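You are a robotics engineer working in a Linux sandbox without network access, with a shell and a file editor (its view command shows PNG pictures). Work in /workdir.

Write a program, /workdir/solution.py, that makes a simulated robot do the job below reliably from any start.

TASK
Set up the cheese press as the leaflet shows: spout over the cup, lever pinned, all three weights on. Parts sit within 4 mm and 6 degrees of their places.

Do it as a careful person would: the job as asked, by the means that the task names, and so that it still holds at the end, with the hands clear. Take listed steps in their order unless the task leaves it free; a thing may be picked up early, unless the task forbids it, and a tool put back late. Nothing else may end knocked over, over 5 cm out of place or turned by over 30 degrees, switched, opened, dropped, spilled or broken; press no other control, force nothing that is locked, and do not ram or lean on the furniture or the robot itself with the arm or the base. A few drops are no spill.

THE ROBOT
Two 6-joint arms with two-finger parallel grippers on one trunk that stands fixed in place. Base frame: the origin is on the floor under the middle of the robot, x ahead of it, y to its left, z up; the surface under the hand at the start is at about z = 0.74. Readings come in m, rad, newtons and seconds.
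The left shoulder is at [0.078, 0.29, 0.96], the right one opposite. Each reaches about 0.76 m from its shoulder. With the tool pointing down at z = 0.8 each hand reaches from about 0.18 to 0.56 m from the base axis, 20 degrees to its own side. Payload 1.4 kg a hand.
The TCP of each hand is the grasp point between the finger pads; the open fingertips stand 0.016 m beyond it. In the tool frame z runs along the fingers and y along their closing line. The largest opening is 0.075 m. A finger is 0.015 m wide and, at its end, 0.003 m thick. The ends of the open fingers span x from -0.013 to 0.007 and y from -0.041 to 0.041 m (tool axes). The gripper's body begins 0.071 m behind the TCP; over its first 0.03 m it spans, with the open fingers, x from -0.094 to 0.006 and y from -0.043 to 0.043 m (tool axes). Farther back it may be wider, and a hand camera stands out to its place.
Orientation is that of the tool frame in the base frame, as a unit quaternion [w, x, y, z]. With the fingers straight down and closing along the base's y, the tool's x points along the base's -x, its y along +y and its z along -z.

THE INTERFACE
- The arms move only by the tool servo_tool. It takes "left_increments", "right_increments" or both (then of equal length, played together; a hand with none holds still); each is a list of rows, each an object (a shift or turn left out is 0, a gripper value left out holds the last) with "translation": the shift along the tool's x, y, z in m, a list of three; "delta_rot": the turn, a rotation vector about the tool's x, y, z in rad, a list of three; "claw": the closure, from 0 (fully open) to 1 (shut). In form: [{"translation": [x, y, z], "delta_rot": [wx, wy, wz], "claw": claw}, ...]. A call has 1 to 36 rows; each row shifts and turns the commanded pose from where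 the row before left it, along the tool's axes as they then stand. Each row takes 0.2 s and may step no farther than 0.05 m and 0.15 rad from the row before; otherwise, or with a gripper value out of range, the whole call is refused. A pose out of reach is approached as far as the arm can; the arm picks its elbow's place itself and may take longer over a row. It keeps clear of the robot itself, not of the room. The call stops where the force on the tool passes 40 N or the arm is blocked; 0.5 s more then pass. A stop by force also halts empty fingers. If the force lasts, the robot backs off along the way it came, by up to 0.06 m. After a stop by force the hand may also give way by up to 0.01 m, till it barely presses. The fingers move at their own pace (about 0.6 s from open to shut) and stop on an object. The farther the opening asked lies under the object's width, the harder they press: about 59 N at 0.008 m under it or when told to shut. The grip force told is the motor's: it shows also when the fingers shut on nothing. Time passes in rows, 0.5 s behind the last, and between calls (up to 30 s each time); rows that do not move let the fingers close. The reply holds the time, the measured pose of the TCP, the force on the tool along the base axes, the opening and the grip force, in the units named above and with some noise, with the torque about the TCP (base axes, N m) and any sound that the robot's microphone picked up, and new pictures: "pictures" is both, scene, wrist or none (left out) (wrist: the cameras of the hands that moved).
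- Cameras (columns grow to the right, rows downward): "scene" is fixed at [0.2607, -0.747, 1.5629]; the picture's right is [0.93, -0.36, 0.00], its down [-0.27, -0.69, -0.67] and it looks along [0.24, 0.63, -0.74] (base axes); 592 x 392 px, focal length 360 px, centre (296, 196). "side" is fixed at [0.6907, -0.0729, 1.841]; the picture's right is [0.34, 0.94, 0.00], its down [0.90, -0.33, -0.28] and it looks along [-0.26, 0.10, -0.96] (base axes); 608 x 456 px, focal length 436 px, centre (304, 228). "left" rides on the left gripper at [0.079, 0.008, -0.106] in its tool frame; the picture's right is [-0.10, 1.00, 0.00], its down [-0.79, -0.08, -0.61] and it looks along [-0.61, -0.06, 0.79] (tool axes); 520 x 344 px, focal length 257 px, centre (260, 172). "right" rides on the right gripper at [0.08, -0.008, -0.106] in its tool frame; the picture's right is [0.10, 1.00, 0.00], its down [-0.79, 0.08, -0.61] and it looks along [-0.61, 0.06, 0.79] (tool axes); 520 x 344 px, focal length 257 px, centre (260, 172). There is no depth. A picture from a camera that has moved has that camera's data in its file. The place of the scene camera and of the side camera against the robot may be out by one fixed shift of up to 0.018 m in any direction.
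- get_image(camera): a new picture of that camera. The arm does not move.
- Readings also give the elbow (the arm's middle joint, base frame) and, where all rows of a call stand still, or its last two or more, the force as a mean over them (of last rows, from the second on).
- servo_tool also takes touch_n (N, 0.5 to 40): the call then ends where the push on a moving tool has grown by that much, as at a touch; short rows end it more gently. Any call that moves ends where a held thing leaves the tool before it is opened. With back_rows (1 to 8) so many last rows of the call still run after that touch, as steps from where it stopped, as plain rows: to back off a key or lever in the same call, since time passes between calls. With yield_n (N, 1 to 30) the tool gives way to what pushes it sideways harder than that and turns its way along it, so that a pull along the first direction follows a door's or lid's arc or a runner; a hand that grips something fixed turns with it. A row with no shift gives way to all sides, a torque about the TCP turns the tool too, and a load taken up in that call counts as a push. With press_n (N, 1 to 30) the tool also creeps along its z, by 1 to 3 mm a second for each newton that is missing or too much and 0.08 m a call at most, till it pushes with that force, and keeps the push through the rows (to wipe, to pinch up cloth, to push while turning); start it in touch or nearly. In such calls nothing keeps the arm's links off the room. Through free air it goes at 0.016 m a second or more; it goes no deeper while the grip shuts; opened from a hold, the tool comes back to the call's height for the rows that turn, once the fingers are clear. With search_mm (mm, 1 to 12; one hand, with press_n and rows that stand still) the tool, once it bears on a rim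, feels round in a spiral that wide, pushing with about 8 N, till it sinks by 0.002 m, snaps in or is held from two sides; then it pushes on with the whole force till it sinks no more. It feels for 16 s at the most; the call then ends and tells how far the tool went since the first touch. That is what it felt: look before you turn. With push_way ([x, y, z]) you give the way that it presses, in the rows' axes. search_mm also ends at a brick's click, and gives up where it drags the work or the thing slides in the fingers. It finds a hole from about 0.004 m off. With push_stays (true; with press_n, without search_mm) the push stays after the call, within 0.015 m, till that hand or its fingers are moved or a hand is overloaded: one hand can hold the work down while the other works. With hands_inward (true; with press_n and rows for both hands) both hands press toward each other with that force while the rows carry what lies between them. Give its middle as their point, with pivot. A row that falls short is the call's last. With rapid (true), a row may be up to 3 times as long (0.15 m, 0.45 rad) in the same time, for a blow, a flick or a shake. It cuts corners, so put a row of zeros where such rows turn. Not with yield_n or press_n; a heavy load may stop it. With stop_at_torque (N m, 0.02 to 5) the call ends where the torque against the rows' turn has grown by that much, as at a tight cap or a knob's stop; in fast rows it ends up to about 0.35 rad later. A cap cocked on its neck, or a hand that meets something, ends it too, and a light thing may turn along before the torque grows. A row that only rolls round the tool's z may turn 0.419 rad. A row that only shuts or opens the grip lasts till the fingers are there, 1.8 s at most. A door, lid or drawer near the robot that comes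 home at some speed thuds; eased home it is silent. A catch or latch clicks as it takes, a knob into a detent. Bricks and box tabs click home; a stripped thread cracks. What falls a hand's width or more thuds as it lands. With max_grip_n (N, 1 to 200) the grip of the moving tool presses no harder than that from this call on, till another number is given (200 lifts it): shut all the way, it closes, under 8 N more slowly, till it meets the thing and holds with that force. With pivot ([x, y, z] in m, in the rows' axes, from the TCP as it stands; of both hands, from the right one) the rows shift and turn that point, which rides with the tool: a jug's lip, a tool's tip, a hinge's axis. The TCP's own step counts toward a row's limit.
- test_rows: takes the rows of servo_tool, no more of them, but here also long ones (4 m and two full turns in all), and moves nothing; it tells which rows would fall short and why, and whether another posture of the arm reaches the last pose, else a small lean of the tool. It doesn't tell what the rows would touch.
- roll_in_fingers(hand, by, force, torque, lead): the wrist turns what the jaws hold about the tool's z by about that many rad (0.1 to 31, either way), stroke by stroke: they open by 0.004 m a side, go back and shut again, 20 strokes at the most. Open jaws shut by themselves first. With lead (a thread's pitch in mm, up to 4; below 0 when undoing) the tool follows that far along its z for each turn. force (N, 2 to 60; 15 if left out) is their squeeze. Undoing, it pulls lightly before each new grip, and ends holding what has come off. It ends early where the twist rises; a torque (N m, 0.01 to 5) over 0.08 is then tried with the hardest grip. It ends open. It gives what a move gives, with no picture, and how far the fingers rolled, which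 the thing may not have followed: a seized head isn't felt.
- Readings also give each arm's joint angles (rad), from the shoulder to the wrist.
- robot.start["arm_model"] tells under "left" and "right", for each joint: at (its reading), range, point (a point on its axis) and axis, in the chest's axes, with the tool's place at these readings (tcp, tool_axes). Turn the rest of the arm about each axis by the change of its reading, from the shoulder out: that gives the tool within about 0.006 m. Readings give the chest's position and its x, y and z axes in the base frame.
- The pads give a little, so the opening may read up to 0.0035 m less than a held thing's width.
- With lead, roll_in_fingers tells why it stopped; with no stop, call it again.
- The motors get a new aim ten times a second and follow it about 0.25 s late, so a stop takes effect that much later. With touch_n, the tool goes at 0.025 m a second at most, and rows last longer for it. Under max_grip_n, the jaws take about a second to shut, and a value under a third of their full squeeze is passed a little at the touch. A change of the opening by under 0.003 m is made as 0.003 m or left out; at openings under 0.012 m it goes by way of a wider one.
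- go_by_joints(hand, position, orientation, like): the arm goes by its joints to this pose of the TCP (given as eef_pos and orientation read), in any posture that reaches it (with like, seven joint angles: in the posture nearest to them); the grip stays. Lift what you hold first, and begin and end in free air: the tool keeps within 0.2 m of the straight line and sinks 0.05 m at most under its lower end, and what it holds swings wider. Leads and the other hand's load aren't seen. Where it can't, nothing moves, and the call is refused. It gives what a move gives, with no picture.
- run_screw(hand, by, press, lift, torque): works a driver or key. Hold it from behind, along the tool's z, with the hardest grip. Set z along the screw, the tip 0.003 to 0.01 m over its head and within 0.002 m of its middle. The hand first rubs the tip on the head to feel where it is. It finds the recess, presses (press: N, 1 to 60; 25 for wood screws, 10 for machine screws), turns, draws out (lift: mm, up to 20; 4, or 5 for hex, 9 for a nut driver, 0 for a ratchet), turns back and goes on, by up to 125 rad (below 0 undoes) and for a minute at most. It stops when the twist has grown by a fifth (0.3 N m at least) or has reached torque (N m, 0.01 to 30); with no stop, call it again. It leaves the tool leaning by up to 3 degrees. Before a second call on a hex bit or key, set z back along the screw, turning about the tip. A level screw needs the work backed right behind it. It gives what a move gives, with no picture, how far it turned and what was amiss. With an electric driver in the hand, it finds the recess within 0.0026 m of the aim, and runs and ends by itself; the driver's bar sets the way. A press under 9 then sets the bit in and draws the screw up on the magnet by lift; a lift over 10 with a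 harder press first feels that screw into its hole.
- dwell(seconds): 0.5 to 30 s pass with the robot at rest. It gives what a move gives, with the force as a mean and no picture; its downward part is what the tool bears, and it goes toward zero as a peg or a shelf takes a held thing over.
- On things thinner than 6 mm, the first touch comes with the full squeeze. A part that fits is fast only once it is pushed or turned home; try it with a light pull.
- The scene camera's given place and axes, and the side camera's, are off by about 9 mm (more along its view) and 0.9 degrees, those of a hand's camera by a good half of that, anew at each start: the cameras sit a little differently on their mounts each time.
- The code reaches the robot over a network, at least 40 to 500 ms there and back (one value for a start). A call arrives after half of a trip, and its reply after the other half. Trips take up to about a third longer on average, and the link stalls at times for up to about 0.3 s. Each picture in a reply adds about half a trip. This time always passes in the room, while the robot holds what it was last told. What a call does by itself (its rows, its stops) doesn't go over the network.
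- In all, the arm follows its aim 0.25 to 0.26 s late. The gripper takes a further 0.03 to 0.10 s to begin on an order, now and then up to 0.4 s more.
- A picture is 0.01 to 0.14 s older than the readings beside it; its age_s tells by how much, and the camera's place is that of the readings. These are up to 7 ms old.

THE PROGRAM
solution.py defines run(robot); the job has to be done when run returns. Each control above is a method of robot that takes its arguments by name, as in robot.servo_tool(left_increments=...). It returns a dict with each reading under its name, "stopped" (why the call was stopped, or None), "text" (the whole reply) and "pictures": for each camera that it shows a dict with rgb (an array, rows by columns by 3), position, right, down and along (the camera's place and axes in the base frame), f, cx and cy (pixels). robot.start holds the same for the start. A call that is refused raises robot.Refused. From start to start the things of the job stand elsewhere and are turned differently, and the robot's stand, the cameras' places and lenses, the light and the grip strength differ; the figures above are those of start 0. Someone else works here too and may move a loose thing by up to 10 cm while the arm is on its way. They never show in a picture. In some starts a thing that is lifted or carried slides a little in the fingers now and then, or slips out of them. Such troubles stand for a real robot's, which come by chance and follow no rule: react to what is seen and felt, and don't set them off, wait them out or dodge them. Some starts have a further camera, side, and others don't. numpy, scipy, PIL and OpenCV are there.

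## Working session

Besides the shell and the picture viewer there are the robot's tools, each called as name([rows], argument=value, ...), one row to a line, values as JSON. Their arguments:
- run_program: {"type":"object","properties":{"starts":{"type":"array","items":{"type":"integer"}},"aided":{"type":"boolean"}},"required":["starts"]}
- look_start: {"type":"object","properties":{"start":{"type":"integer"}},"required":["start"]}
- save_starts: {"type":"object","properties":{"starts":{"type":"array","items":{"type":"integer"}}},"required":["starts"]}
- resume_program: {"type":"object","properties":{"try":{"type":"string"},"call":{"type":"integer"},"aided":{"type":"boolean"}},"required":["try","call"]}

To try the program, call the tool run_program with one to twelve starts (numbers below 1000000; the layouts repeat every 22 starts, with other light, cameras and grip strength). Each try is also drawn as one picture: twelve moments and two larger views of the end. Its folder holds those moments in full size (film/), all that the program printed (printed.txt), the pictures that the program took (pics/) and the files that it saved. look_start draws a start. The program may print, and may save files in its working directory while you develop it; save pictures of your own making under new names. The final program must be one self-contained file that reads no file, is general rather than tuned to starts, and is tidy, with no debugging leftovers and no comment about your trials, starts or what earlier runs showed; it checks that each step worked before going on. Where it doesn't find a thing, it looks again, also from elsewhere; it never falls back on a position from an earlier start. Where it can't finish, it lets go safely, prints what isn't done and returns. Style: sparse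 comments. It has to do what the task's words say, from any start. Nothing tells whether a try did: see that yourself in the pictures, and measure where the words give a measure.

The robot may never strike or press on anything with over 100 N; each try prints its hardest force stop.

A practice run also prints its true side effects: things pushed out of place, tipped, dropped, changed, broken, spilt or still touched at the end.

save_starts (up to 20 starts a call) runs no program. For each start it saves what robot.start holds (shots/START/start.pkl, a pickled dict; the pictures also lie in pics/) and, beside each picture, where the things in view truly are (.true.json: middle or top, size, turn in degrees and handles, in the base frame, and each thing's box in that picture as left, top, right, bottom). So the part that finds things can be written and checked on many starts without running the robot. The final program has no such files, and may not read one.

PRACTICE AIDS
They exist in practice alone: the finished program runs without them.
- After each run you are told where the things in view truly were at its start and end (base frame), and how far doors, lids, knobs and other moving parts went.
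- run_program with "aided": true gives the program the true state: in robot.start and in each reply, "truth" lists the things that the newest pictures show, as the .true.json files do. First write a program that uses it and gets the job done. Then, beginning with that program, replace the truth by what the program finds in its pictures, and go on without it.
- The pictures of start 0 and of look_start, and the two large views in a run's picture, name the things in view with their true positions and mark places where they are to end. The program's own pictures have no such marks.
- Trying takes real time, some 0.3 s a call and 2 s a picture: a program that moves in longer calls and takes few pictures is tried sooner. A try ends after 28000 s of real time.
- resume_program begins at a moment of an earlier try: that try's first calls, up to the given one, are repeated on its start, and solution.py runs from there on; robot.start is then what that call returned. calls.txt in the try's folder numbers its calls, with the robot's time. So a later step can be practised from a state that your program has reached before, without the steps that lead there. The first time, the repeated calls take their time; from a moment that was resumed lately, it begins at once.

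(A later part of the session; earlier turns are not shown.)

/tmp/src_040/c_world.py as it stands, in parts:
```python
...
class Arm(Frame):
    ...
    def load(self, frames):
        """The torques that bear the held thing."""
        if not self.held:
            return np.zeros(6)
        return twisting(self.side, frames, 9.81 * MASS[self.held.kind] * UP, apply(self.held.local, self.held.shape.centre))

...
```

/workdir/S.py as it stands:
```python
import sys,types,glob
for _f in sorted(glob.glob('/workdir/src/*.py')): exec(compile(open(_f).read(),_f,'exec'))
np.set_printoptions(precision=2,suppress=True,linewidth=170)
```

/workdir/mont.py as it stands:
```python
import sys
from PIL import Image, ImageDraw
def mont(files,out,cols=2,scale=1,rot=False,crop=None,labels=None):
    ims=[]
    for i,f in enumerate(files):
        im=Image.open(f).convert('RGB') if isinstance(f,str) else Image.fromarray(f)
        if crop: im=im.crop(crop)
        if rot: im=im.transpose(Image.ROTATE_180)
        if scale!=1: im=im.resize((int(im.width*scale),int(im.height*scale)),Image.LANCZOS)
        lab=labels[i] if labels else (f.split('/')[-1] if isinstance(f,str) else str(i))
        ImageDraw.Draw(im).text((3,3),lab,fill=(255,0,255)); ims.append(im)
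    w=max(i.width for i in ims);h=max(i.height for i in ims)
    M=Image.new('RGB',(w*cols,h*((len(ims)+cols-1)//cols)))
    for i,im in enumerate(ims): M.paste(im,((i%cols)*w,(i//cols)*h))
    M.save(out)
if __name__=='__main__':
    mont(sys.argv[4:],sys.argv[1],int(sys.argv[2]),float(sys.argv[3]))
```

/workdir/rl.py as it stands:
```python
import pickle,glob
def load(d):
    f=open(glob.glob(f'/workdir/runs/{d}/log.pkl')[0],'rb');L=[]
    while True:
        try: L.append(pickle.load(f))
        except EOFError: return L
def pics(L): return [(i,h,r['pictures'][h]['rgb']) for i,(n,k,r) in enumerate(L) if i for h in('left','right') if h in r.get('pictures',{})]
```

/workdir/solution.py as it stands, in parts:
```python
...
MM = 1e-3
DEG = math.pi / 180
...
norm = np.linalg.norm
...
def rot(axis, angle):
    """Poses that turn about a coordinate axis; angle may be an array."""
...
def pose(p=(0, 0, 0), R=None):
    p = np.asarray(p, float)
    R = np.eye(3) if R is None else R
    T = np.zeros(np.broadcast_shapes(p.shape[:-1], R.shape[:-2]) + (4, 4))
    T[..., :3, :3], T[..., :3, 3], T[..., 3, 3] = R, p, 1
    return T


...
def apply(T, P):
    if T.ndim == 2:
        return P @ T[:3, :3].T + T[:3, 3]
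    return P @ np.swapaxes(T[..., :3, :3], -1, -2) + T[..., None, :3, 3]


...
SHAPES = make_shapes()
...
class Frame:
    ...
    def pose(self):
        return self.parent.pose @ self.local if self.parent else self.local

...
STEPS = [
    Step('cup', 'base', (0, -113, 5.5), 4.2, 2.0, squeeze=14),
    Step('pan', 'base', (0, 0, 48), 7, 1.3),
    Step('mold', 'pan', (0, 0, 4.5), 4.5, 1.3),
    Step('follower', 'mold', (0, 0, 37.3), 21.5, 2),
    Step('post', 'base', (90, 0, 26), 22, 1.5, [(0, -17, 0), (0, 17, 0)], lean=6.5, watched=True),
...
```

run_program(starts=[249,250,251,252,253,254,255,256,257,258])

```text
start 249: the program ran to its end; ended at 893 s after 544 calls; force stops 0; side effects: none; picture: runs/040_start249/film.png
truly, at the start (base frame, m): cheese press base middle [0.515, 0.125, 0.844], turned -90.0 degrees; whey cup middle [0.35, 0.233, 0.757], turned -83.0 degrees; drip pan middle [0.403, 0.428, 0.75], turned 136.0 degrees; curd mold middle [0.618, 0.423, 0.77], turned -24.0 degrees; follower middle [0.337, 0.01, 0.757], turned -70.0 degrees; guide post middle [0.681, -0.35, 0.831], turned -131.0 degrees; cross bar middle [0.415, -0.23, 0.749], turned -90.0 degrees; plunger middle [0.511, -0.07, 0.78], turned 85.0 degrees; press lever middle [0.518, -0.302, 0.75], turned 89.0 degrees; pivot pin middle [0.334, 0.121, 0.749], turned -95.0 degrees; weight spindle middle [0.68, -0.275, 0.754], turned 72.0 degrees; iron weight middle [0.34, -0.112, 0.748], turned -102.0 degrees; iron weight middle [0.346, -0.444, 0.748], turned 168.0 degrees; iron weight middle [0.315, -0.299, 0.748], turned -31.0 degrees
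truly, at the end (base frame, m): cheese press base middle [0.515, 0.125, 0.844], turned -90.0 degrees; whey cup middle [0.434, 0.124, 0.763], turned -77.0 degrees; drip pan middle [0.527, 0.126, 0.798], turned -90.0 degrees; curd mold middle [0.547, 0.125, 0.822], turned -60.0 degrees; follower middle [0.547, 0.125, 0.847], turned -75.0 degrees; guide post middle [0.546, 0.035, 0.857], turned -90.0 degrees; cross bar middle [0.546, 0.126, 0.889], turned -90.0 degrees; plunger middle [0.547, 0.126, 0.903], turned 90.0 degrees; press lever middle [0.547, 0.069, 0.925], turned -90.0 degrees; pivot pin middle [0.538, 0.215, 0.928], turned -90.0 degrees; weight spindle middle [0.547, -0.077, 0.954], turned 149.0 degrees; iron weight middle [0.547, -0.077, 0.942], turned -148.0 degrees; iron weight middle [0.547, -0.078, 0.973], turned -95.0 degrees; iron weight middle [0.548, -0.076, 0.958], turned -70.0 degrees
The press is set up.

start 250: the program ran to its end; ended at 989 s after 553 calls; force stops 0; side effects: none; picture: runs/040_start250/film.png
truly, at the start (base frame, m): cheese press base middle [0.468, 0.126, 0.844], turned -89.0 degrees; whey cup middle [0.233, 0.223, 0.757], turned -107.0 degrees; drip pan middle [0.299, 0.423, 0.75], turned 52.0 degrees; curd mold middle [0.68, 0.322, 0.77], turned 38.0 degrees; follower middle [0.243, 0.026, 0.757], turned -77.0 degrees; guide post middle [0.441, -0.378, 0.831], turned 158.0 degrees; cross bar middle [0.323, -0.221, 0.749], turned -94.0 degrees; plunger middle [0.566, -0.19, 0.78], turned 168.0 degrees; press lever middle [0.392, -0.214, 0.75], turned -91.0 degrees; pivot pin middle [0.534, 0.356, 0.749], turned -161.0 degrees; weight spindle middle [0.57, -0.12, 0.78], turned -116.0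 degrees; iron weight middle [0.23, -0.174, 0.748], turned -80.0 degrees; iron weight middle [0.211, -0.305, 0.748], turned 179.0 degrees; iron weight middle [0.303, -0.46, 0.748], turned -142.0 degrees
truly, at the end (base frame, m): cheese press base middle [0.468, 0.126, 0.844], turned -89.0 degrees; whey cup middle [0.388, 0.126, 0.763], turned 148.0 degrees; drip pan middle [0.479, 0.128, 0.798], turned -91.0 degrees; curd mold middle [0.498, 0.127, 0.822], turned 26.0 degrees; follower middle [0.499, 0.128, 0.847], turned -8.0 degrees; guide post middle [0.502, 0.037, 0.857], turned -89.0 degrees; cross bar middle [0.5, 0.127, 0.889], turned -89.0 degrees; plunger middle [0.499, 0.128, 0.903], turned 91.0 degrees; press lever middle [0.501, 0.071, 0.925], turned -88.0 degrees; pivot pin middle [0.488, 0.216, 0.928], turned -89.0 degrees; weight spindle middle [0.506, -0.074, 0.954], turned -166.0 degrees; iron weight middle [0.507, -0.074, 0.942], turned 41.0 degrees; iron weight middle [0.506, -0.074, 0.973], turned -29.0 degrees; iron weight middle [0.507, -0.074, 0.958], turned -117.0 degrees
Setback with the cup: stopped in row 12 (right hand): the held thing left the tool; the commanded pose is now the measured one
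Setback with the pan: stopped in row 10 (left hand): the held thing left the tool; the commanded pose is now the measured one
Setback with the pan: the hand is held up
Setback with the pan: it has moved
Setback with the weight 1: stopped in row 13 (left hand): the held thing left the tool; the commanded pose is now the measured one
Setback with the weight 1: stopped in row 7 (right hand): the held thing left the tool; the commanded pose is now the measured one
Setback with the weight 2: it has moved
The press is set up.

start 251: the program ran to its end; ended at 915 s after 546 calls; force stops 0; side effects: none; picture: runs/040_start251/film.png
truly, at the start (base frame, m): cheese press base middle [0.483, 0.096, 0.844], turned -79.0 degrees; whey cup middle [0.261, 0.123, 0.757], turned 152.0 degrees; drip pan middle [0.373, 0.443, 0.75], turned -143.0 degrees; curd mold middle [0.72, 0.334, 0.77], turned 22.0 degrees; follower middle [0.257, -0.061, 0.757], turned 24.0 degrees; guide post middle [0.362, -0.112, 0.831], turned 77.0 degrees; cross bar middle [0.367, -0.269, 0.749], turned -91.0 degrees; plunger middle [0.268, -0.15, 0.78], turned 171.0 degrees; press lever middle [0.44, -0.265, 0.75], turned -91.0 degrees; pivot pin middle [0.523, 0.331, 0.749], turned 4.0 degrees; weight spindle middle [0.625, -0.216, 0.754], turned -42.0 degrees; iron weight middle [0.506, -0.124, 0.748], turned -160.0 degrees; iron weight middle [0.289, -0.228, 0.748], turned 57.0 degrees; iron weight middle [0.364, -0.458, 0.748], turned 165.0 degrees
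truly, at the end (base frame, m): cheese press base middle [0.483, 0.096, 0.844], turned -79.0 degrees; whey cup middle [0.405, 0.079, 0.763], turned -124.0 degrees; drip pan middle [0.494, 0.097, 0.798], turned -79.0 degrees; curd mold middle [0.515, 0.101, 0.822], turned 22.0 degrees; follower middle [0.515, 0.1, 0.847], turned 80.0 degrees; guide post middle [0.531, 0.014, 0.857], turned 102.0 degrees; cross bar middle [0.514, 0.102, 0.889], turned -79.0 degrees; plunger middle [0.513, 0.102, 0.903], turned -78.0 degrees; press lever middle [0.525, 0.048, 0.925], turned -78.0 degrees; pivot pin middle [0.487, 0.188, 0.928], turned -78.0 degrees; weight spindle middle [0.554, -0.094, 0.954], turned -178.0 degrees; iron weight middle [0.555, -0.096, 0.973], turned -130.0 degrees; iron weight middle [0.555, -0.094, 0.958], turned 6.0 degrees; iron weight middle [0.555, -0.094, 0.942], turned -66.0 degrees
Setback with the pin: it has moved
The press is set up.

start 252: the program ran to its end; ended at 1018 s after 525 calls; force stops 0; side effects: none; picture: runs/040_start252/film.png
truly, at the start (base frame, m): cheese press base middle [0.528, 0.14, 0.844], turned -96.0 degrees; whey cup middle [0.323, 0.23, 0.757], turned -84.0 degrees; drip pan middle [0.456, 0.47, 0.75], turned -18.0 degrees; curd mold middle [0.64, 0.432, 0.77], turned 128.0 degrees; follower middle [0.337, -0.01, 0.757], turned -87.0 degrees; guide post middle [0.647, -0.087, 0.831], turned -134.0 degrees; cross bar middle [0.437, -0.162, 0.749], turned 93.0 degrees; plunger middle [0.362, -0.39, 0.78], turned -31.0 degrees; press lever middle [0.523, -0.236, 0.75], turned -90.0 degrees; pivot pin middle [0.323, 0.09, 0.749], turned 68.0 degrees; weight spindle middle [0.735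, -0.277, 0.78], turned 153.0 degrees; iron weight middle [0.337, -0.123, 0.748], turned 50.0 degrees; iron weight middle [0.325, -0.289, 0.748], turned -114.0 degrees; iron weight middle [0.584, -0.389, 0.748], turned -115.0 degrees
truly, at the end (base frame, m): cheese press base middle [0.529, 0.14, 0.844], turned -96.0 degrees; whey cup middle [0.449, 0.149, 0.763], turned -67.0 degrees; drip pan middle [0.54, 0.14, 0.798], turned -96.0 degrees; curd mold middle [0.558, 0.138, 0.822], turned 92.0 degrees; follower middle [0.559, 0.137, 0.847], turned -59.0 degrees; guide post middle [0.55, 0.046, 0.857], turned -96.0 degrees; cross bar middle [0.56, 0.136, 0.889], turned 84.0 degrees; plunger middle [0.559, 0.137, 0.903], turned 84.0 degrees; press lever middle [0.553, 0.082, 0.925], turned -96.0 degrees; pivot pin middle [0.561, 0.227, 0.928], turned -96.0 degrees; weight spindle middle [0.538, -0.063, 0.954], turned 138.0 degrees; iron weight middle [0.538, -0.064, 0.958], turned -18.0 degrees; iron weight middle [0.538, -0.064, 0.942], turned -9.0 degrees; iron weight middle [0.538, -0.065, 0.973], turned -95.0 degrees
The press is set up.

start 253: the program ran to its end; ended at 955 s after 485 calls; force stops 0; side effects: none; picture: runs/040_start253/film.png
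truly, at the start (base frame, m): cheese press base middle [0.51, 0.056, 0.844], turned -88.0 degrees; whey cup middle [0.333, 0.171, 0.757], turned -97.0 degrees; drip pan middle [0.407, 0.429, 0.75], turned -25.0 degrees; curd mold middle [0.58, 0.382, 0.77], turned -78.0 degrees; follower middle [0.314, -0.07, 0.757], turned -91.0 degrees; guide post middle [0.553, -0.134, 0.831], turned 159.0 degrees; cross bar middle [0.417, -0.403, 0.749], turned 94.0 degrees; plunger middle [0.44, -0.194, 0.78], turned -130.0 degrees; press lever middle [0.495, -0.264, 0.75], turned -93.0 degrees; pivot pin middle [0.494, 0.257, 0.749], turned 172.0 degrees; weight spindle middle [0.799, -0.27, 0.78], turned 72.0 degrees; iron weight middle [0.353, -0.178, 0.748], turned 17.0 degrees; iron weight middle [0.311, -0.271, 0.748], turned -77.0 degrees; iron weight middle [0.312, -0.376, 0.748], turned 162.0 degrees
truly, at the end (base frame, m): cheese press base middle [0.51, 0.056, 0.844], turned -88.0 degrees; whey cup middle [0.429, 0.051, 0.763], turned -71.0 degrees; drip pan middle [0.522, 0.058, 0.798], turned -88.0 degrees; curd mold middle [0.542, 0.058, 0.822], turned -108.0 degrees; follower middle [0.542, 0.057, 0.847], turned -64.0 degrees; guide post middle [0.545, -0.033, 0.857], turned -88.0 degrees; cross bar middle [0.542, 0.057, 0.889], turned -88.0 degrees; plunger middle [0.542, 0.057, 0.903], turned -88.0 degrees; press lever middle [0.544, 0.001, 0.925], turned -88.0 degrees; pivot pin middle [0.529, 0.146, 0.928], turned -88.0 degrees; weight spindle middle [0.55, -0.144, 0.954], turned 97.0 degrees; iron weight middle [0.551, -0.143, 0.942], turned 93.0 degrees; iron weight middle [0.551, -0.144, 0.958], turned 10.0 degrees; iron weight middle [0.551,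 -0.144, 0.973], turned -112.0 degrees
Setback with the weight 3: stopped in row 6 (right hand): the held thing left the tool; the commanded pose is now the measured one
The press is set up.

start 254: the program ran to its end; ended at 1067 s after 558 calls; force stops 0; side effects: none; picture: runs/040_start254/film.png
truly, at the start (base frame, m): cheese press base middle [0.553, 0.128, 0.844], turned -95.0 degrees; whey cup middle [0.368, 0.245, 0.757], turned 172.0 degrees; drip pan middle [0.317, 0.376, 0.75], turned -179.0 degrees; curd mold middle [0.505, 0.398, 0.77], turned 125.0 degrees; follower middle [0.36, 0.047, 0.757], turned 2.0 degrees; guide post middle [0.568, -0.063, 0.831], turned -4.0 degrees; cross bar middle [0.398, -0.21, 0.749], turned 82.0 degrees; plunger middle [0.651, -0.128, 0.78], turned -141.0 degrees; press lever middle [0.496, -0.24, 0.75], turned -95.0 degrees; pivot pin middle [0.318, 0.143, 0.749], turned -34.0 degrees; weight spindle middle [0.642, -0.277, 0.78], turned -55.0 degrees; iron weight middle [0.342, -0.417, 0.748], turned 54.0 degrees; iron weight middle [0.631, -0.406, 0.748], turned -57.0 degrees; iron weight middle [0.314, -0.179, 0.748], turned -1.0 degrees
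truly, at the end (base frame, m): cheese press base middle [0.553, 0.128, 0.844], turned -95.0 degrees; whey cup middle [0.472, 0.134, 0.763], turned 177.0 degrees; drip pan middle [0.563, 0.127, 0.798], turned -95.0 degrees; curd mold middle [0.584, 0.125, 0.822], turned 100.0 degrees; follower middle [0.586, 0.126, 0.847], turned 40.0 degrees; guide post middle [0.577, 0.036, 0.857], turned 85.0 degrees; cross bar middle [0.585, 0.126, 0.889], turned 85.0 degrees; plunger middle [0.585, 0.126, 0.903], turned -95.0 degrees; press lever middle [0.58, 0.071, 0.925], turned -95.0 degrees; pivot pin middle [0.584, 0.216, 0.928], turned -95.0 degrees; weight spindle middle [0.569, -0.073, 0.954], turned -33.0 degrees; iron weight middle [0.569, -0.073, 0.958], turned 42.0 degrees; iron weight middle [0.57, -0.073, 0.973], turned -37.0 degrees; iron weight middle [0.569, -0.073, 0.942], turned -62.0 degrees
Setback with the follower: stopped in row 5 (left hand): the held thing left the tool; the commanded pose is now the measured one
Setback with the bar: stopped in row 5 (left hand): the held thing left the tool; the commanded pose is now the measured one
The press is set up.

start 255: the program ran to its end; ended at 1483 s after 734 calls; force stops 0; side effects: none; picture: runs/040_start255/film.png
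truly, at the start (base frame, m): cheese press base middle [0.605, -0.01, 0.844], turned -90.0 degrees; whey cup middle [0.573, 0.202, 0.757], turned -26.0 degrees; drip pan middle [0.492, 0.368, 0.75], turned 158.0 degrees; curd mold middle [0.718, 0.38, 0.77], turned 125.0 degrees; follower middle [0.413, -0.177, 0.757], turned -150.0 degrees; guide post middle [0.686, -0.452, 0.831], turned 61.0 degrees; cross bar middle [0.53, -0.306, 0.749], turned -90.0 degrees; plunger middle [0.77, -0.028, 0.78], turned 29.0 degrees; press lever middle [0.585, -0.369, 0.75], turned -92.0 degrees; pivot pin middle [0.422, -0.035, 0.749], turned 99.0 degrees; weight spindle middle [0.756, -0.223, 0.78], turned 85.0 degrees; iron weight middle [0.435, 0.114, 0.748], turned -35.0 degrees; iron weight middle [0.396, -0.364, 0.748], turned -84.0 degrees; iron weight middle [0.447, -0.5, 0.748], turned -146.0 degrees
truly, at the end (base frame, m): cheese press base middle [0.605, -0.01, 0.844], turned -90.0 degrees; whey cup middle [0.524, -0.011, 0.763], turned -20.0 degrees; drip pan middle [0.616, -0.009, 0.798], turned -90.0 degrees; curd mold middle [0.637, -0.008, 0.822], turned 85.0 degrees; follower middle [0.637, -0.009, 0.847], turned -162.0 degrees; guide post middle [0.636, -0.1, 0.857], turned 90.0 degrees; cross bar middle [0.637, -0.01, 0.889], turned -90.0 degrees; plunger middle [0.636, -0.01, 0.903], turned -90.0 degrees; press lever middle [0.636, -0.066, 0.925], turned -90.0 degrees; pivot pin middle [0.628, 0.08, 0.928], turned -90.0 degrees; weight spindle middle [0.637, -0.211, 0.954], turned 65.0 degrees; iron weight middle [0.637, -0.212, 0.958], turned -63.0 degrees; iron weight middle [0.638, -0.211, 0.942], turned -104.0 degrees; iron weight middle [0.637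, -0.212, 0.973], turned -107.0 degrees
The press is set up.

start 256: the program ran to its end; ended at 1011 s after 615 calls; force stops 1, the hardest at 40 N; side effects: none; picture: runs/040_start256/film.png
truly, at the start (base frame, m): cheese press base middle [0.503, -0.029, 0.844], turned -93.0 degrees; whey cup middle [0.319, 0.102, 0.757], turned 65.0 degrees; drip pan middle [0.498, 0.253, 0.75], turned -27.0 degrees; curd mold middle [0.677, 0.227, 0.77], turned 44.0 degrees; follower middle [0.327, -0.163, 0.757], turned -101.0 degrees; guide post middle [0.551, -0.222, 0.831], turned 170.0 degrees; cross bar middle [0.439, -0.396, 0.749], turned -90.0 degrees; plunger middle [0.665, -0.443, 0.78], turned 164.0 degrees; press lever middle [0.494, -0.372, 0.75], turned -92.0 degrees; pivot pin middle [0.321, -0.042, 0.749], turned -4.0 degrees; weight spindle middle [0.651, -0.22, 0.78], turned 81.0 degrees; iron weight middle [0.306, -0.288, 0.748], turned -85.0 degrees; iron weight middle [0.324, -0.403, 0.748], turned -33.0 degrees; iron weight middle [0.393, -0.581, 0.748], turned 61.0 degrees
truly, at the end (base frame, m): cheese press base middle [0.503, -0.029, 0.844], turned -93.0 degrees; whey cup middle [0.423, -0.024, 0.763], turned 11.0 degrees; drip pan middle [0.514, -0.028, 0.798], turned -94.0 degrees; curd mold middle [0.536, -0.029, 0.822], turned 14.0 degrees; follower middle [0.536, -0.029, 0.847], turned -60.0 degrees; guide post middle [0.53, -0.121, 0.857], turned -93.0 degrees; cross bar middle [0.534, -0.031, 0.889], turned 87.0 degrees; plunger middle [0.534, -0.031, 0.903], turned -93.0 degrees; press lever middle [0.532, -0.087, 0.925], turned -93.0 degrees; pivot pin middle [0.53, 0.059, 0.928], turned -93.0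 degrees; weight spindle middle [0.526, -0.233, 0.954], turned 42.0 degrees; iron weight middle [0.527, -0.232, 0.942], turned -118.0 degrees; iron weight middle [0.526, -0.232, 0.958], turned 60.0 degrees; iron weight middle [0.525, -0.233, 0.973], turned 115.0 degrees
Setback with the lever: it has moved
Setback with the lever: stopped in row 3 (right hand): the force on the tool passed its limit at 40 N (the readings are from after the stop); the commanded pose is now the measured one
The press is set up.

start 257: the program ran to its end; ended at 1111 s after 670 calls; force stops 0; side effects: none; picture: runs/040_start257/film.png
truly, at the start (base frame, m): cheese press base middle [0.559, 0.139, 0.844], turned -88.0 degrees; whey cup middle [0.421, 0.359, 0.757], turned 5.0 degrees; drip pan middle [0.495, 0.552, 0.75], turned 132.0 degrees; curd mold middle [0.688, 0.356, 0.77], turned -18.0 degrees; follower middle [0.363, 0.109, 0.757], turned 117.0 degrees; guide post middle [0.743, -0.177, 0.831], turned 39.0 degrees; cross bar middle [0.434, -0.298, 0.749], turned -101.0 degrees; plunger middle [0.598, -0.059, 0.78], turned 99.0 degrees; press lever middle [0.543, -0.191, 0.75], turned -92.0 degrees; pivot pin middle [0.386, 0.284, 0.749], turned 70.0 degrees; weight spindle middle [0.714, -0.038, 0.78], turned -69.0 degrees; iron weight middle [0.381, -0.09, 0.748], turned -158.0 degrees; iron weight middle [0.471, -0.121, 0.748], turned 37.0 degrees; iron weight middle [0.338, -0.297, 0.748], turned -77.0 degrees
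truly, at the end (base frame, m): cheese press base middle [0.559, 0.139, 0.844], turned -88.0 degrees; whey cup middle [0.476, 0.137, 0.763], turned -6.0 degrees; drip pan middle [0.572, 0.139, 0.798], turned -88.0 degrees; curd mold middle [0.592, 0.14, 0.822], turned -26.0 degrees; follower middle [0.592, 0.14, 0.847], turned 154.0 degrees; guide post middle [0.593, 0.05, 0.857], turned 92.0 degrees; cross bar middle [0.59, 0.14, 0.889], turned -88.0 degrees; plunger middle [0.589, 0.14, 0.903], turned 92.0 degrees; press lever middle [0.591, 0.084, 0.925], turned -88.0 degrees; pivot pin middle [0.576, 0.229, 0.928], turned -88.0 degrees; weight spindle middle [0.595, -0.062, 0.954], turned -90.0 degrees; iron weight middle [0.595, -0.061, 0.942], turned -67.0 degrees; iron weight middle [0.595, -0.061, 0.958], turned -86.0 degrees; iron weight middle [0.594, -0.062, 0.973], turned -8.0 degrees
Setback with the weight 1: it has moved
Stopped: the pin has shifted
Not done: pin

start 258: the program ran to its end; ended at 1045 s after 597 calls; force stops 0; side effects: none; picture: runs/040_start258/film.png
truly, at the start (base frame, m): cheese press base middle [0.612, 0.001, 0.844], turned -97.0 degrees; whey cup middle [0.408, 0.108, 0.757], turned -105.0 degrees; drip pan middle [0.478, 0.267, 0.75], turned -58.0 degrees; curd mold middle [0.698, 0.279, 0.77], turned 0.0 degrees; follower middle [0.409, -0.057, 0.757], turned 24.0 degrees; guide post middle [0.542, -0.434, 0.776], turned -180.0 degrees; cross bar middle [0.532, -0.42, 0.749], turned -89.0 degrees; plunger middle [0.64, -0.224, 0.78], turned -138.0 degrees; press lever middle [0.583, -0.391, 0.75], turned -90.0 degrees; pivot pin middle [0.554, 0.146, 0.749], turned -92.0 degrees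; weight spindle middle [0.453, -0.449, 0.77], turned -54.0 degrees; iron weight middle [0.451, -0.201, 0.748], turned -169.0 degrees; iron weight middle [0.408, -0.283, 0.748], turned -103.0 degrees; iron weight middle [0.427, -0.376, 0.748], turned -80.0 degrees
truly, at the end (base frame, m): cheese press base middle [0.611, 0.0, 0.844], turned -97.0 degrees; whey cup middle [0.531, 0.01, 0.763], turned -91.0 degrees; drip pan middle [0.622, -0.001, 0.798], turned -97.0 degrees; curd mold middle [0.644, -0.003, 0.822], turned -39.0 degrees; follower middle [0.645, -0.003, 0.847], turned 13.0 degrees; guide post middle [0.63, -0.093, 0.857], turned -97.0 degrees; cross bar middle [0.642, -0.004, 0.889], turned -97.0 degrees; plunger middle [0.641, -0.004, 0.903], turned -97.0 degrees; press lever middle [0.634, -0.059, 0.925], turned -97.0 degrees; pivot pin middle [0.645, 0.086, 0.928], turned -97.0 degrees; weight spindle middle [0.615, -0.204, 0.954], turned -92.0 degrees; iron weight middle [0.615, -0.204, 0.973], turned 177.0 degrees; iron weight middle [0.616, -0.204, 0.942], turned -61.0 degrees; iron weight middle [0.616, -0.203, 0.958], turned -45.0 degrees
Setback with the spindle: stopped in row 7 (left hand): the held thing left the tool; the commanded pose is now the measured one
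Setback with the weight 1: it has moved
Setback with the weight 2: stopped in row 5 (right hand): the held thing left the tool; the commanded pose is now the measured one
The press is set up.
```

```bash
cd /workdir && export OMP_NUM_THREADS=1 OPENBLAS_NUM_THREADS=1 && cmp solution.py dev/final_040.txt && echo same; cat > t_end.py <<'E'
from dv import *
# base xy yaw | cup pan mold follower post bar plunger lever pin spindle  (true xy at the end, mm)
D={249:((515,125,-90),(434,124),(527,126),(547,125),(547,125),(546,35),(546,126),(547,126),(547,69),(538,215),(547,-77)),
250:((468,126,-89),(388,126),(479,128),(498,127),(499,128),(502,37),(500,127),(499,128),(501,71),(488,216),(506,-74)),
251:((483,96,-78.6),(405,79),(494,97),(515,101),(515,100),(531,14),(514,102),(513,102),(525,48),(487,188),(554,-94)),
252:((529,140,-96),(449,149),(540,140),(558,138),(559,137),(550,46),(560,136),(559,137),(553,82),(561,227),(538,-63)),
253:((510,56,-88),(429,51),(522,58),(542,58),(542,57),(545,-33),(542,57),(542,57),(544,1),(529,146),(550,-144)),
254:((553,128,-95),(472,134),(563,127),(584,125),(586,126),(577,36),(585,126),(585,126),(580,71),(584,216),(569,-73)),
255:((605,-10,-90),(524,-11),(616,-9),(637,-8),(637,-9),(636,-100),(637,-10),(636,-10),(636,-66),(628,80),(637,-211)),
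256:((503,-29,-93),(423,-24),(514,-28),(536,-29),(536,-29),(530,-121),(534,-31),(534,-31),(532,-87),(530,59),(526,-233)),
257:((559,139,-88),(476,137),(572,139),(592,140),(592,140),(593,50),(590,140),(589,140),(591,84),(576,229),(595,-62)),
258:((611,0,-97),(531,10),(622,-1),(644,-3),(645,-3),(630,-93),(642,-4),(641,-4),(634,-59),(645,86),(615,-204))}
for s,(b,*parts) in D.items():
    B=pose((b[0]*MM,b[1]*MM,.844))@rot(2,b[2]*DEG)@pose(-SHAPES['base'].middle); pl={'base':B}; out=[]
    for st,p in zip(STEPS,parts):
        pl[st.name]=pl[st.support]@st.at; m=apply(pl[st.name],SHAPES[st.name].middle)
        out.append('%s %.1f'%(st.name[:4],norm(m[:2]*1e3-p)))
    print(s,' '.join(out))
E
python t_end.py; ls runs/040_start257/pics | grep png | tail -8; awk '{t=$2; if (NR>1) print $1,t,t-p,$4,$5,$6,$7,$8; p=t}' runs/040_start256/calls.txt | grep -i "stop\|force" | head; ls runs/040_start256/film
```

```text
same
249 cup 1.1 pan 1.1 mold 0.5 foll 0.5 post 0.5 bar 1.1 plun 1.1 leve 0.5 pin 0.5 spin 1.1
250 cup 2.1 pan 1.9 mold 1.6 foll 1.5 post 1.0 bar 0.7 plun 1.5 leve 0.7 pin 2.0 spin 3.0
251 cup 2.1 pan 1.3 mold 1.7 foll 2.5 post 0.7 bar 0.3 plun 0.9 leve 0.7 pin 1.5 spin 0.9
252 cup 1.2 pan 1.3 mold 2.7 foll 1.4 post 1.5 bar 0.8 plun 1.4 leve 1.8 pin 0.8 spin 1.3
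253 cup 2.2 pan 1.7 mold 1.0 foll 0.5 post 0.4 bar 0.5 plun 0.5 leve 0.6 pin 1.5 spin 1.5
254 cup 1.1 pan 1.5 mold 0.5 foll 1.8 post 0.6 bar 1.0 plun 1.0 leve 1.6 pin 0.5 spin 2.9
255 cup 1.1 pan 1.1 mold 2.1 foll 1.1 post 0.5 bar 0.5 plun 0.5 leve 0.5 pin 0.5 spin 0.5
256 cup 1.6 pan 1.7 mold 2.3 foll 2.3 post 0.5 bar 0.6 plun 0.6 leve 0.6 pin 1.3 spin 2.6
257 cup 1.8 pan 1.6 mold 1.5 foll 1.5 post 0.6 bar 0.5 plun 1.5 leve 1.4 pin 3.4 spin 2.8
258 cup 0.9 pan 0.6 mold 1.9 foll 2.9 post 1.3 bar 0.3 plun 1.3 leve 1.5 pin 0.5 spin 2.8
685_left.png
687_left.png
698_left.png
700_left.png
713_left.png
717_left.png
720_left.png
723_right.png
00_0s.png
01_29s.png
02_76s.png
03_122s.png
04_177s.png
05_230s.png
06_326s.png
07_406s.png
08_567s.png
09_706s.png
10_922s.png
11_1011s.png
```

View /workdir/runs/040_start257/film.png

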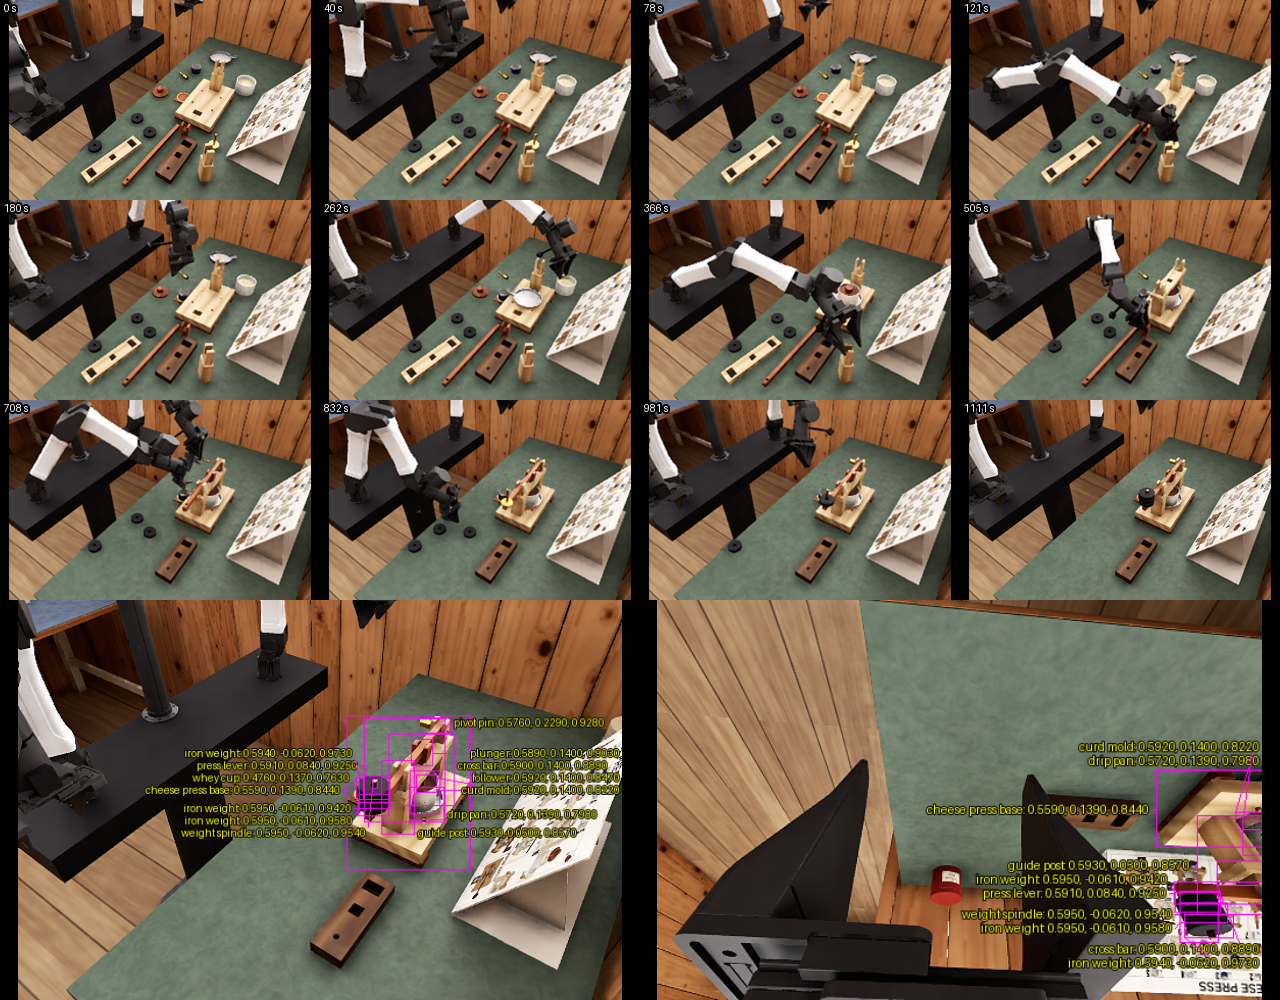

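View /workdir/runs/040_start256/film.png

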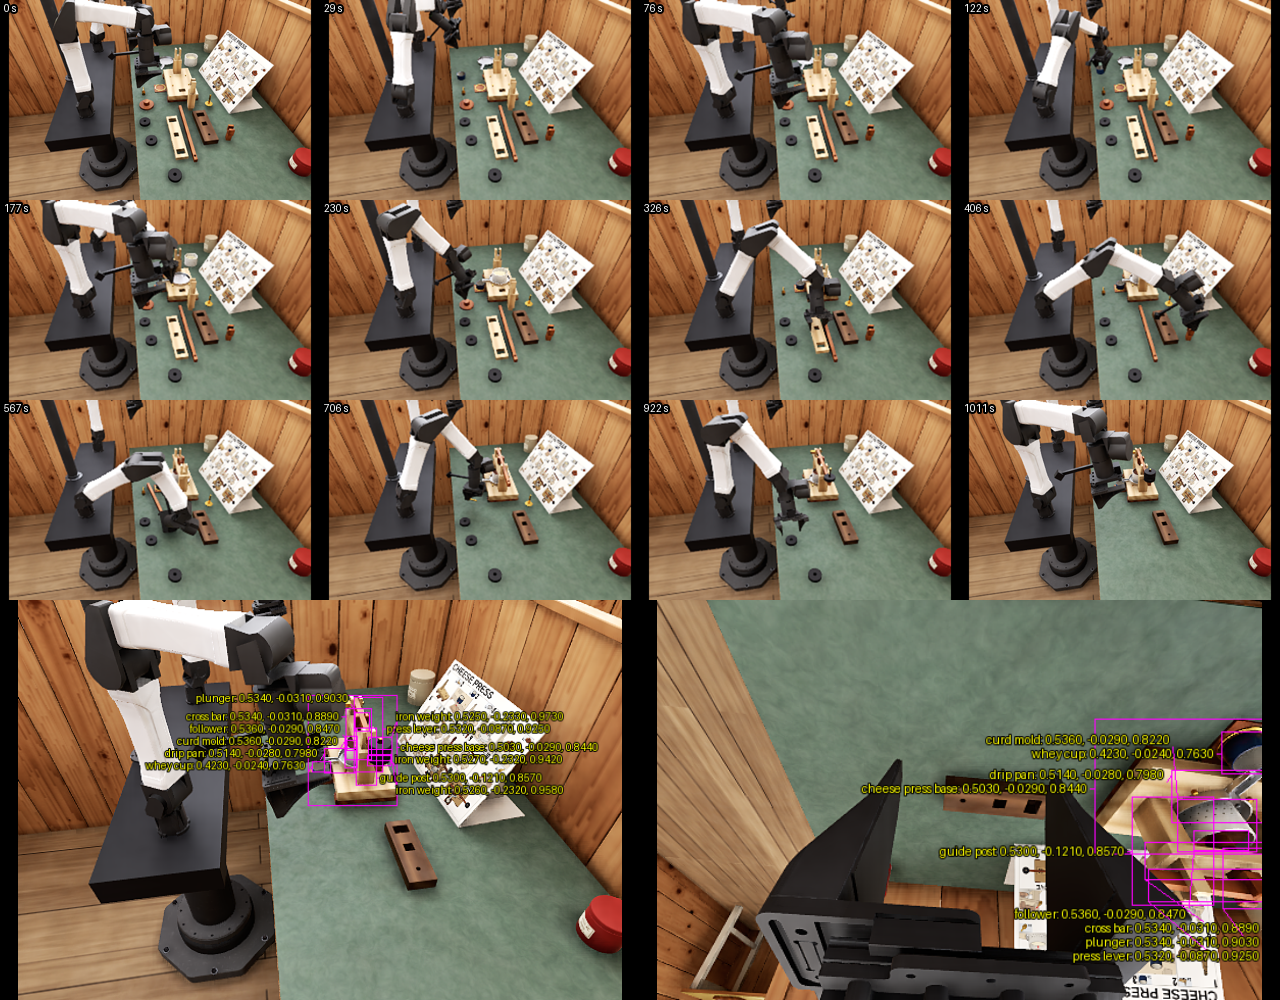

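```bash
cd /workdir && python - <<'E'
import json,glob,numpy as np
for f in sorted(glob.glob('runs/040_start256/pics/*.json')):
    n=int(f.split('/')[-1][:3])
    if 255<n<375:
        d=json.load(open(f)); print(f.split('/')[-1][:-5],np.round(d['position'],2),end=' | ')
E
echo; sed -n '262,345p' runs/040_start256/calls.txt | awk '{printf "%s:%s%s ",$1,$2,($4=="get_image"?"i":"")}'; echo; P=runs/040_start257/pics; python mont.py v/m.png 2 1.4 $P/713_left.png $P/717_left.png $P/720_left.png $P/723_right.png
```

```text
257_left [0.56 0.16 0.94] | 258_right [ 0.43 -0.24  1.1 ] | 262_right [ 0.53 -0.41  0.87] | 264_right [ 0.54 -0.42  0.83] | 268_right [ 0.54 -0.42  0.86] | 270_right [ 0.29 -0.21  0.85] | 276_right [ 0.29 -0.21  0.87] | 280_left [ 0.31 -0.01  0.84] | 282_left [ 0.31 -0.01  0.81] | 286_left [ 0.31 -0.01  0.84] | 288_left [ 0.4  -0.01  0.97] | 290_left [ 0.4  -0.01  0.96] | 301_left [ 0.4  -0.01  0.92] | 305_left [ 0.4  -0.01  0.97] | 309_right [ 0.5  -0.48  0.89] | 311_right [ 0.5  -0.48  0.86] | 314_right [ 0.41 -0.49  1.09] | 316_right [ 0.47 -0.5   0.89] | 318_right [ 0.47 -0.5   0.86] | 322_right [ 0.47 -0.5   0.89] | 325_right [ 0.4  -0.22  0.88] | 332_right [ 0.4  -0.22  0.9 ] | 335_right [ 0.4  -0.31  0.93] | 337_right [ 0.4  -0.29  0.91] | 345_right [ 0.39 -0.27  0.93] | 347_right [ 0.4  -0.28  0.94] | 353_right [ 0.41 -0.32  0.95] | 355_right [ 0.4  -0.31  0.93] | 357_right [ 0.4  -0.29  0.91] | 364_right [ 0.39 -0.26  0.93] | 366_right [ 0.4  -0.28  0.94] | 373_right [ 0.41 -0.32  0.95] | 
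262:468.3 263:469.7 264:470.7 265:470.9i 266:472.1 267:473.3 268:474.9 269:475.0i 270:481.8 271:487.2 272:487.3i 273:488.9 274:489.0i 275:490.8 276:494.3 277:494.4i 278:499.0 279:499.1i 280:500.6 281:500.7i 282:502.1 283:503.3 284:505.3 285:505.4i 286:510.1 287:510.2i 288:511.8 289:512.8 290:514.4 291:515.4 292:516.6 293:518.5 294:518.5i 295:525.5 296:530.2 297:530.3i 298:531.9 299:532.0i 300:533.4 301:534.4 302:535.4 303:536.4 304:537.8 305:539.8 306:539.9i 307:541.7 308:541.8i 309:543.3 310:544.9 311:545.9 312:547.1 313:548.9 314:549.0i 315:552.4 316:552.5i 317:554.0 318:554.1i 319:555.4 320:556.5 321:557.5 322:558.5 323:559.9 324:561.9 325:561.9i 326:563.9 327:564.0i 328:565.3 329:566.9 330:567.9 331:569.5 332:571.3 333:571.4i 334:574.7 335:574.8i 336:576.3 337:576.4i 338:577.7 339:578.7 340:579.7 341:580.7 342:582.1 343:584.1 344:584.2i 345:586.2 
```

View /workdir/v/m.png

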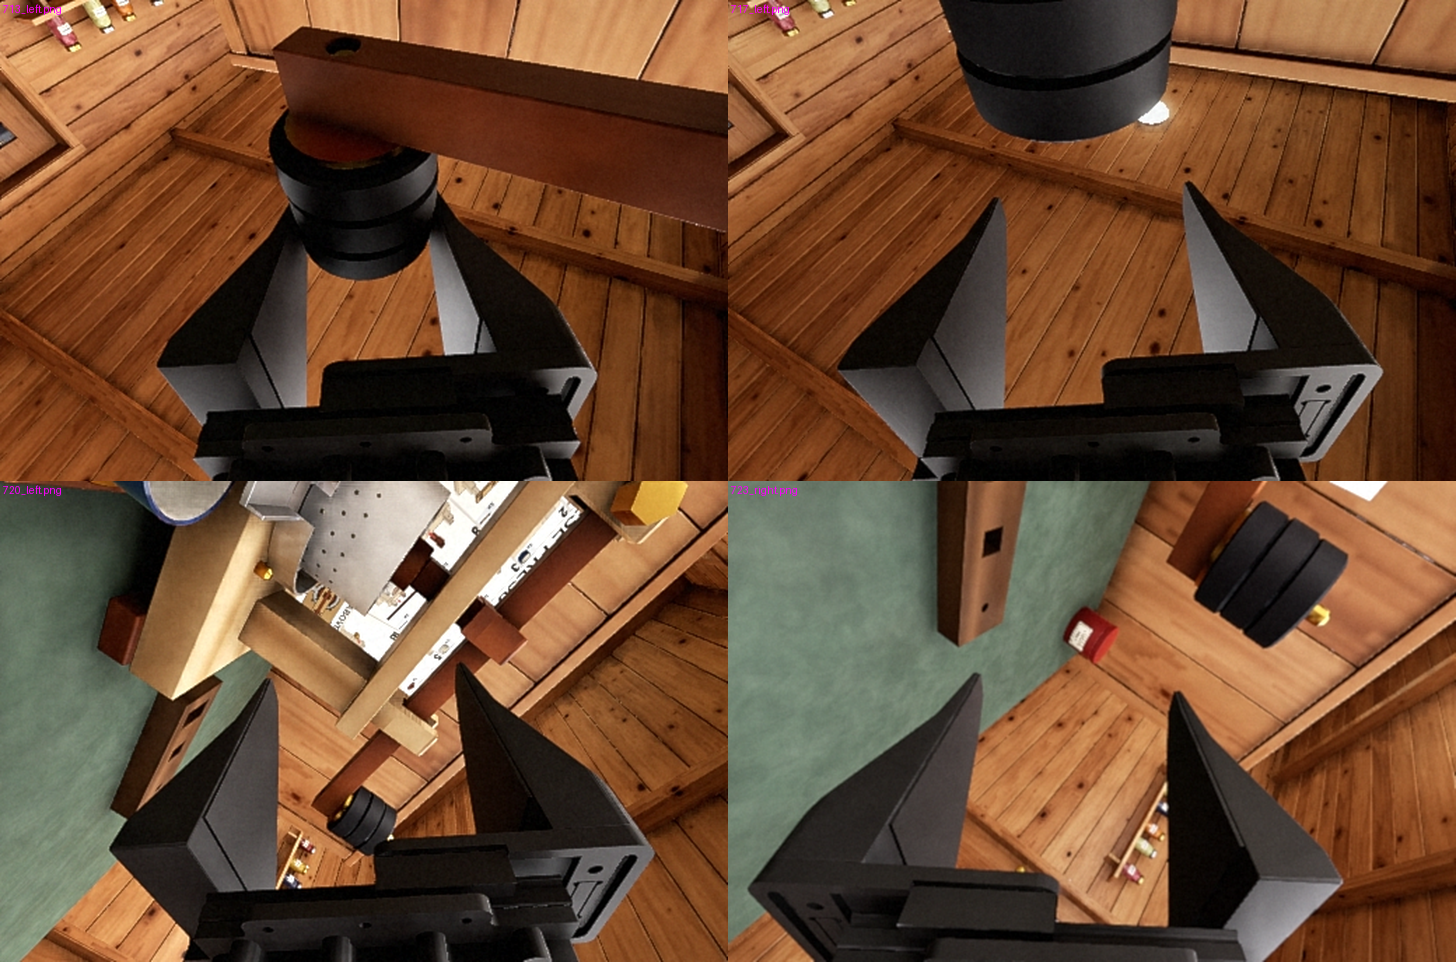

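```bash
cd /workdir && P=runs/040_start256/pics; python - <<'E'
import json,glob,numpy as np
for f in sorted(glob.glob('runs/040_start256/pics/*.json')):
    n=int(f.split('/')[-1][:3])
    if 370<n<450:
        d=json.load(open(f)); print(f.split('/')[-1][:-5],np.round(d['position'],2),end=' | ')
E
python mont.py v/m.png 4 0.75 $P/3{09,14,18,22,25,32,35,37,45,47,53,55,57,64,66,73}_right.png
```

```text
373_right [ 0.41 -0.32  0.95] | 375_right [ 0.4  -0.31  0.93] | 377_right [ 0.39 -0.29  0.91] | 384_right [ 0.39 -0.27  0.93] | 386_right [ 0.4  -0.28  0.94] | 392_right [ 0.41 -0.32  0.95] | 394_right [ 0.4  -0.32  0.93] | 397_right [ 0.39 -0.29  0.91] | 401_left [ 0.37 -0.04  0.86] | 403_left [ 0.37 -0.04  0.83] | 407_left [ 0.37 -0.04  0.86] | 409_left [0.31 0.13 0.91] | 412_right [ 0.44 -0.24  0.96] | 414_right [ 0.44 -0.21  0.94] | 422_right [ 0.53 -0.31  0.96] | 426_right [ 0.53 -0.31  0.95] | 427_left [0.36 0.07 1.07] | 440_right [ 0.53 -0.31  0.9 ] | 441_left [0.36 0.07 1.07] | 445_right [ 0.53 -0.31  0.96] | 446_left [0.36 0.07 1.07] | 449_right [ 0.33 -0.14  0.92] | 
```

View /workdir/v/m.png

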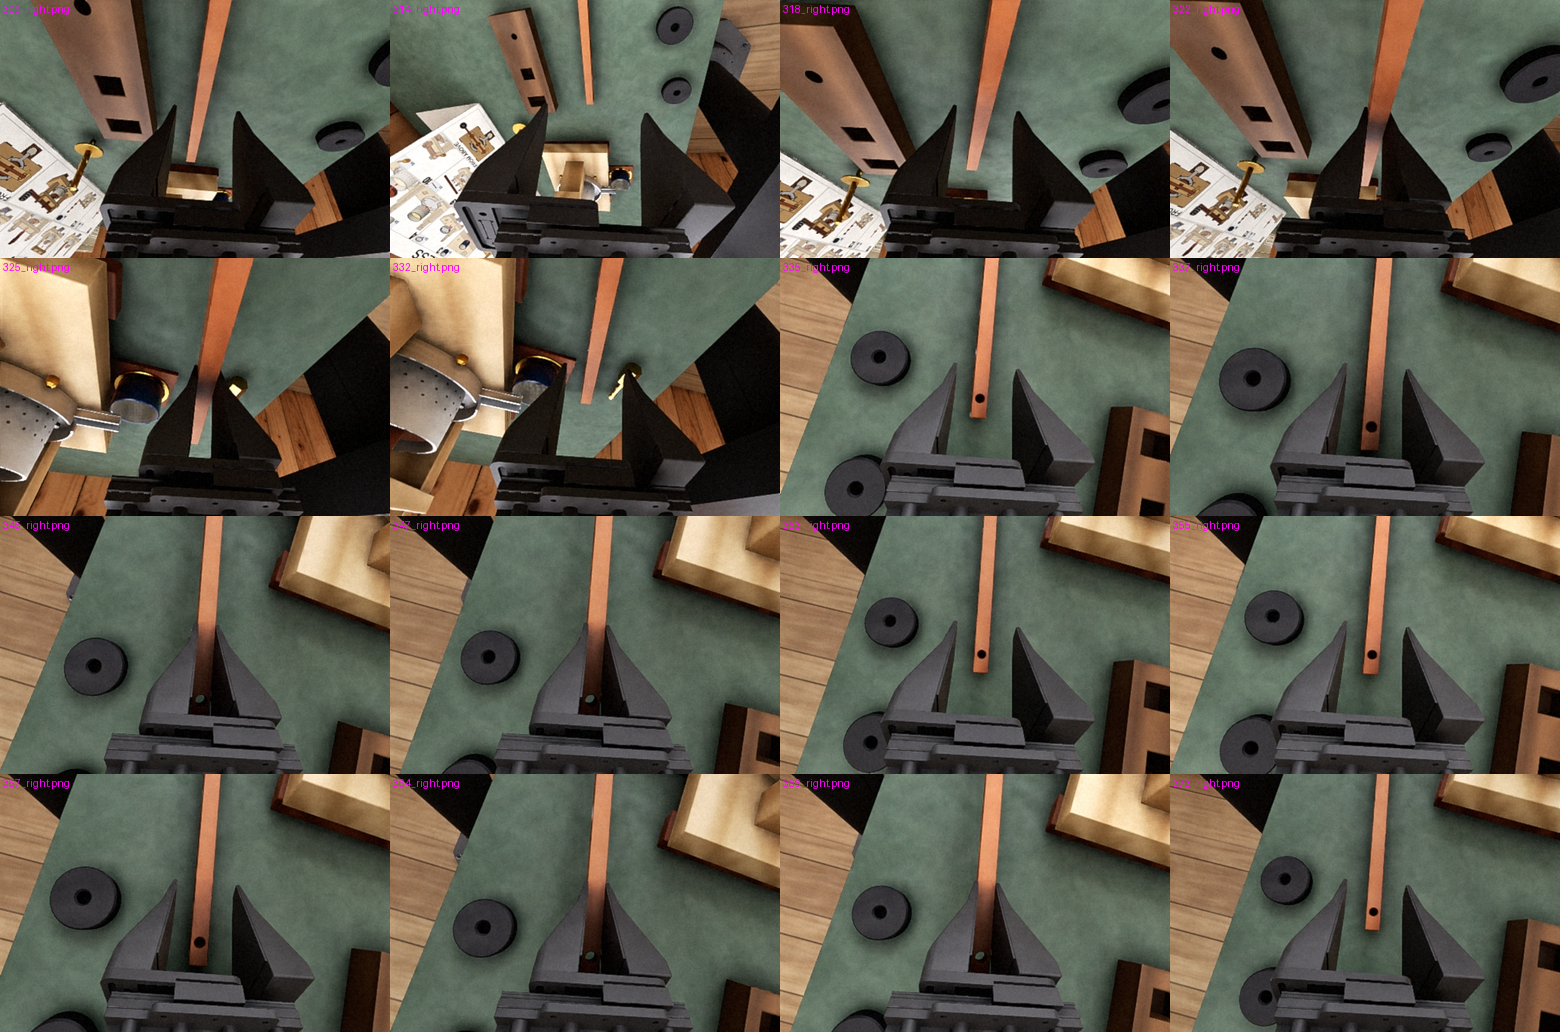

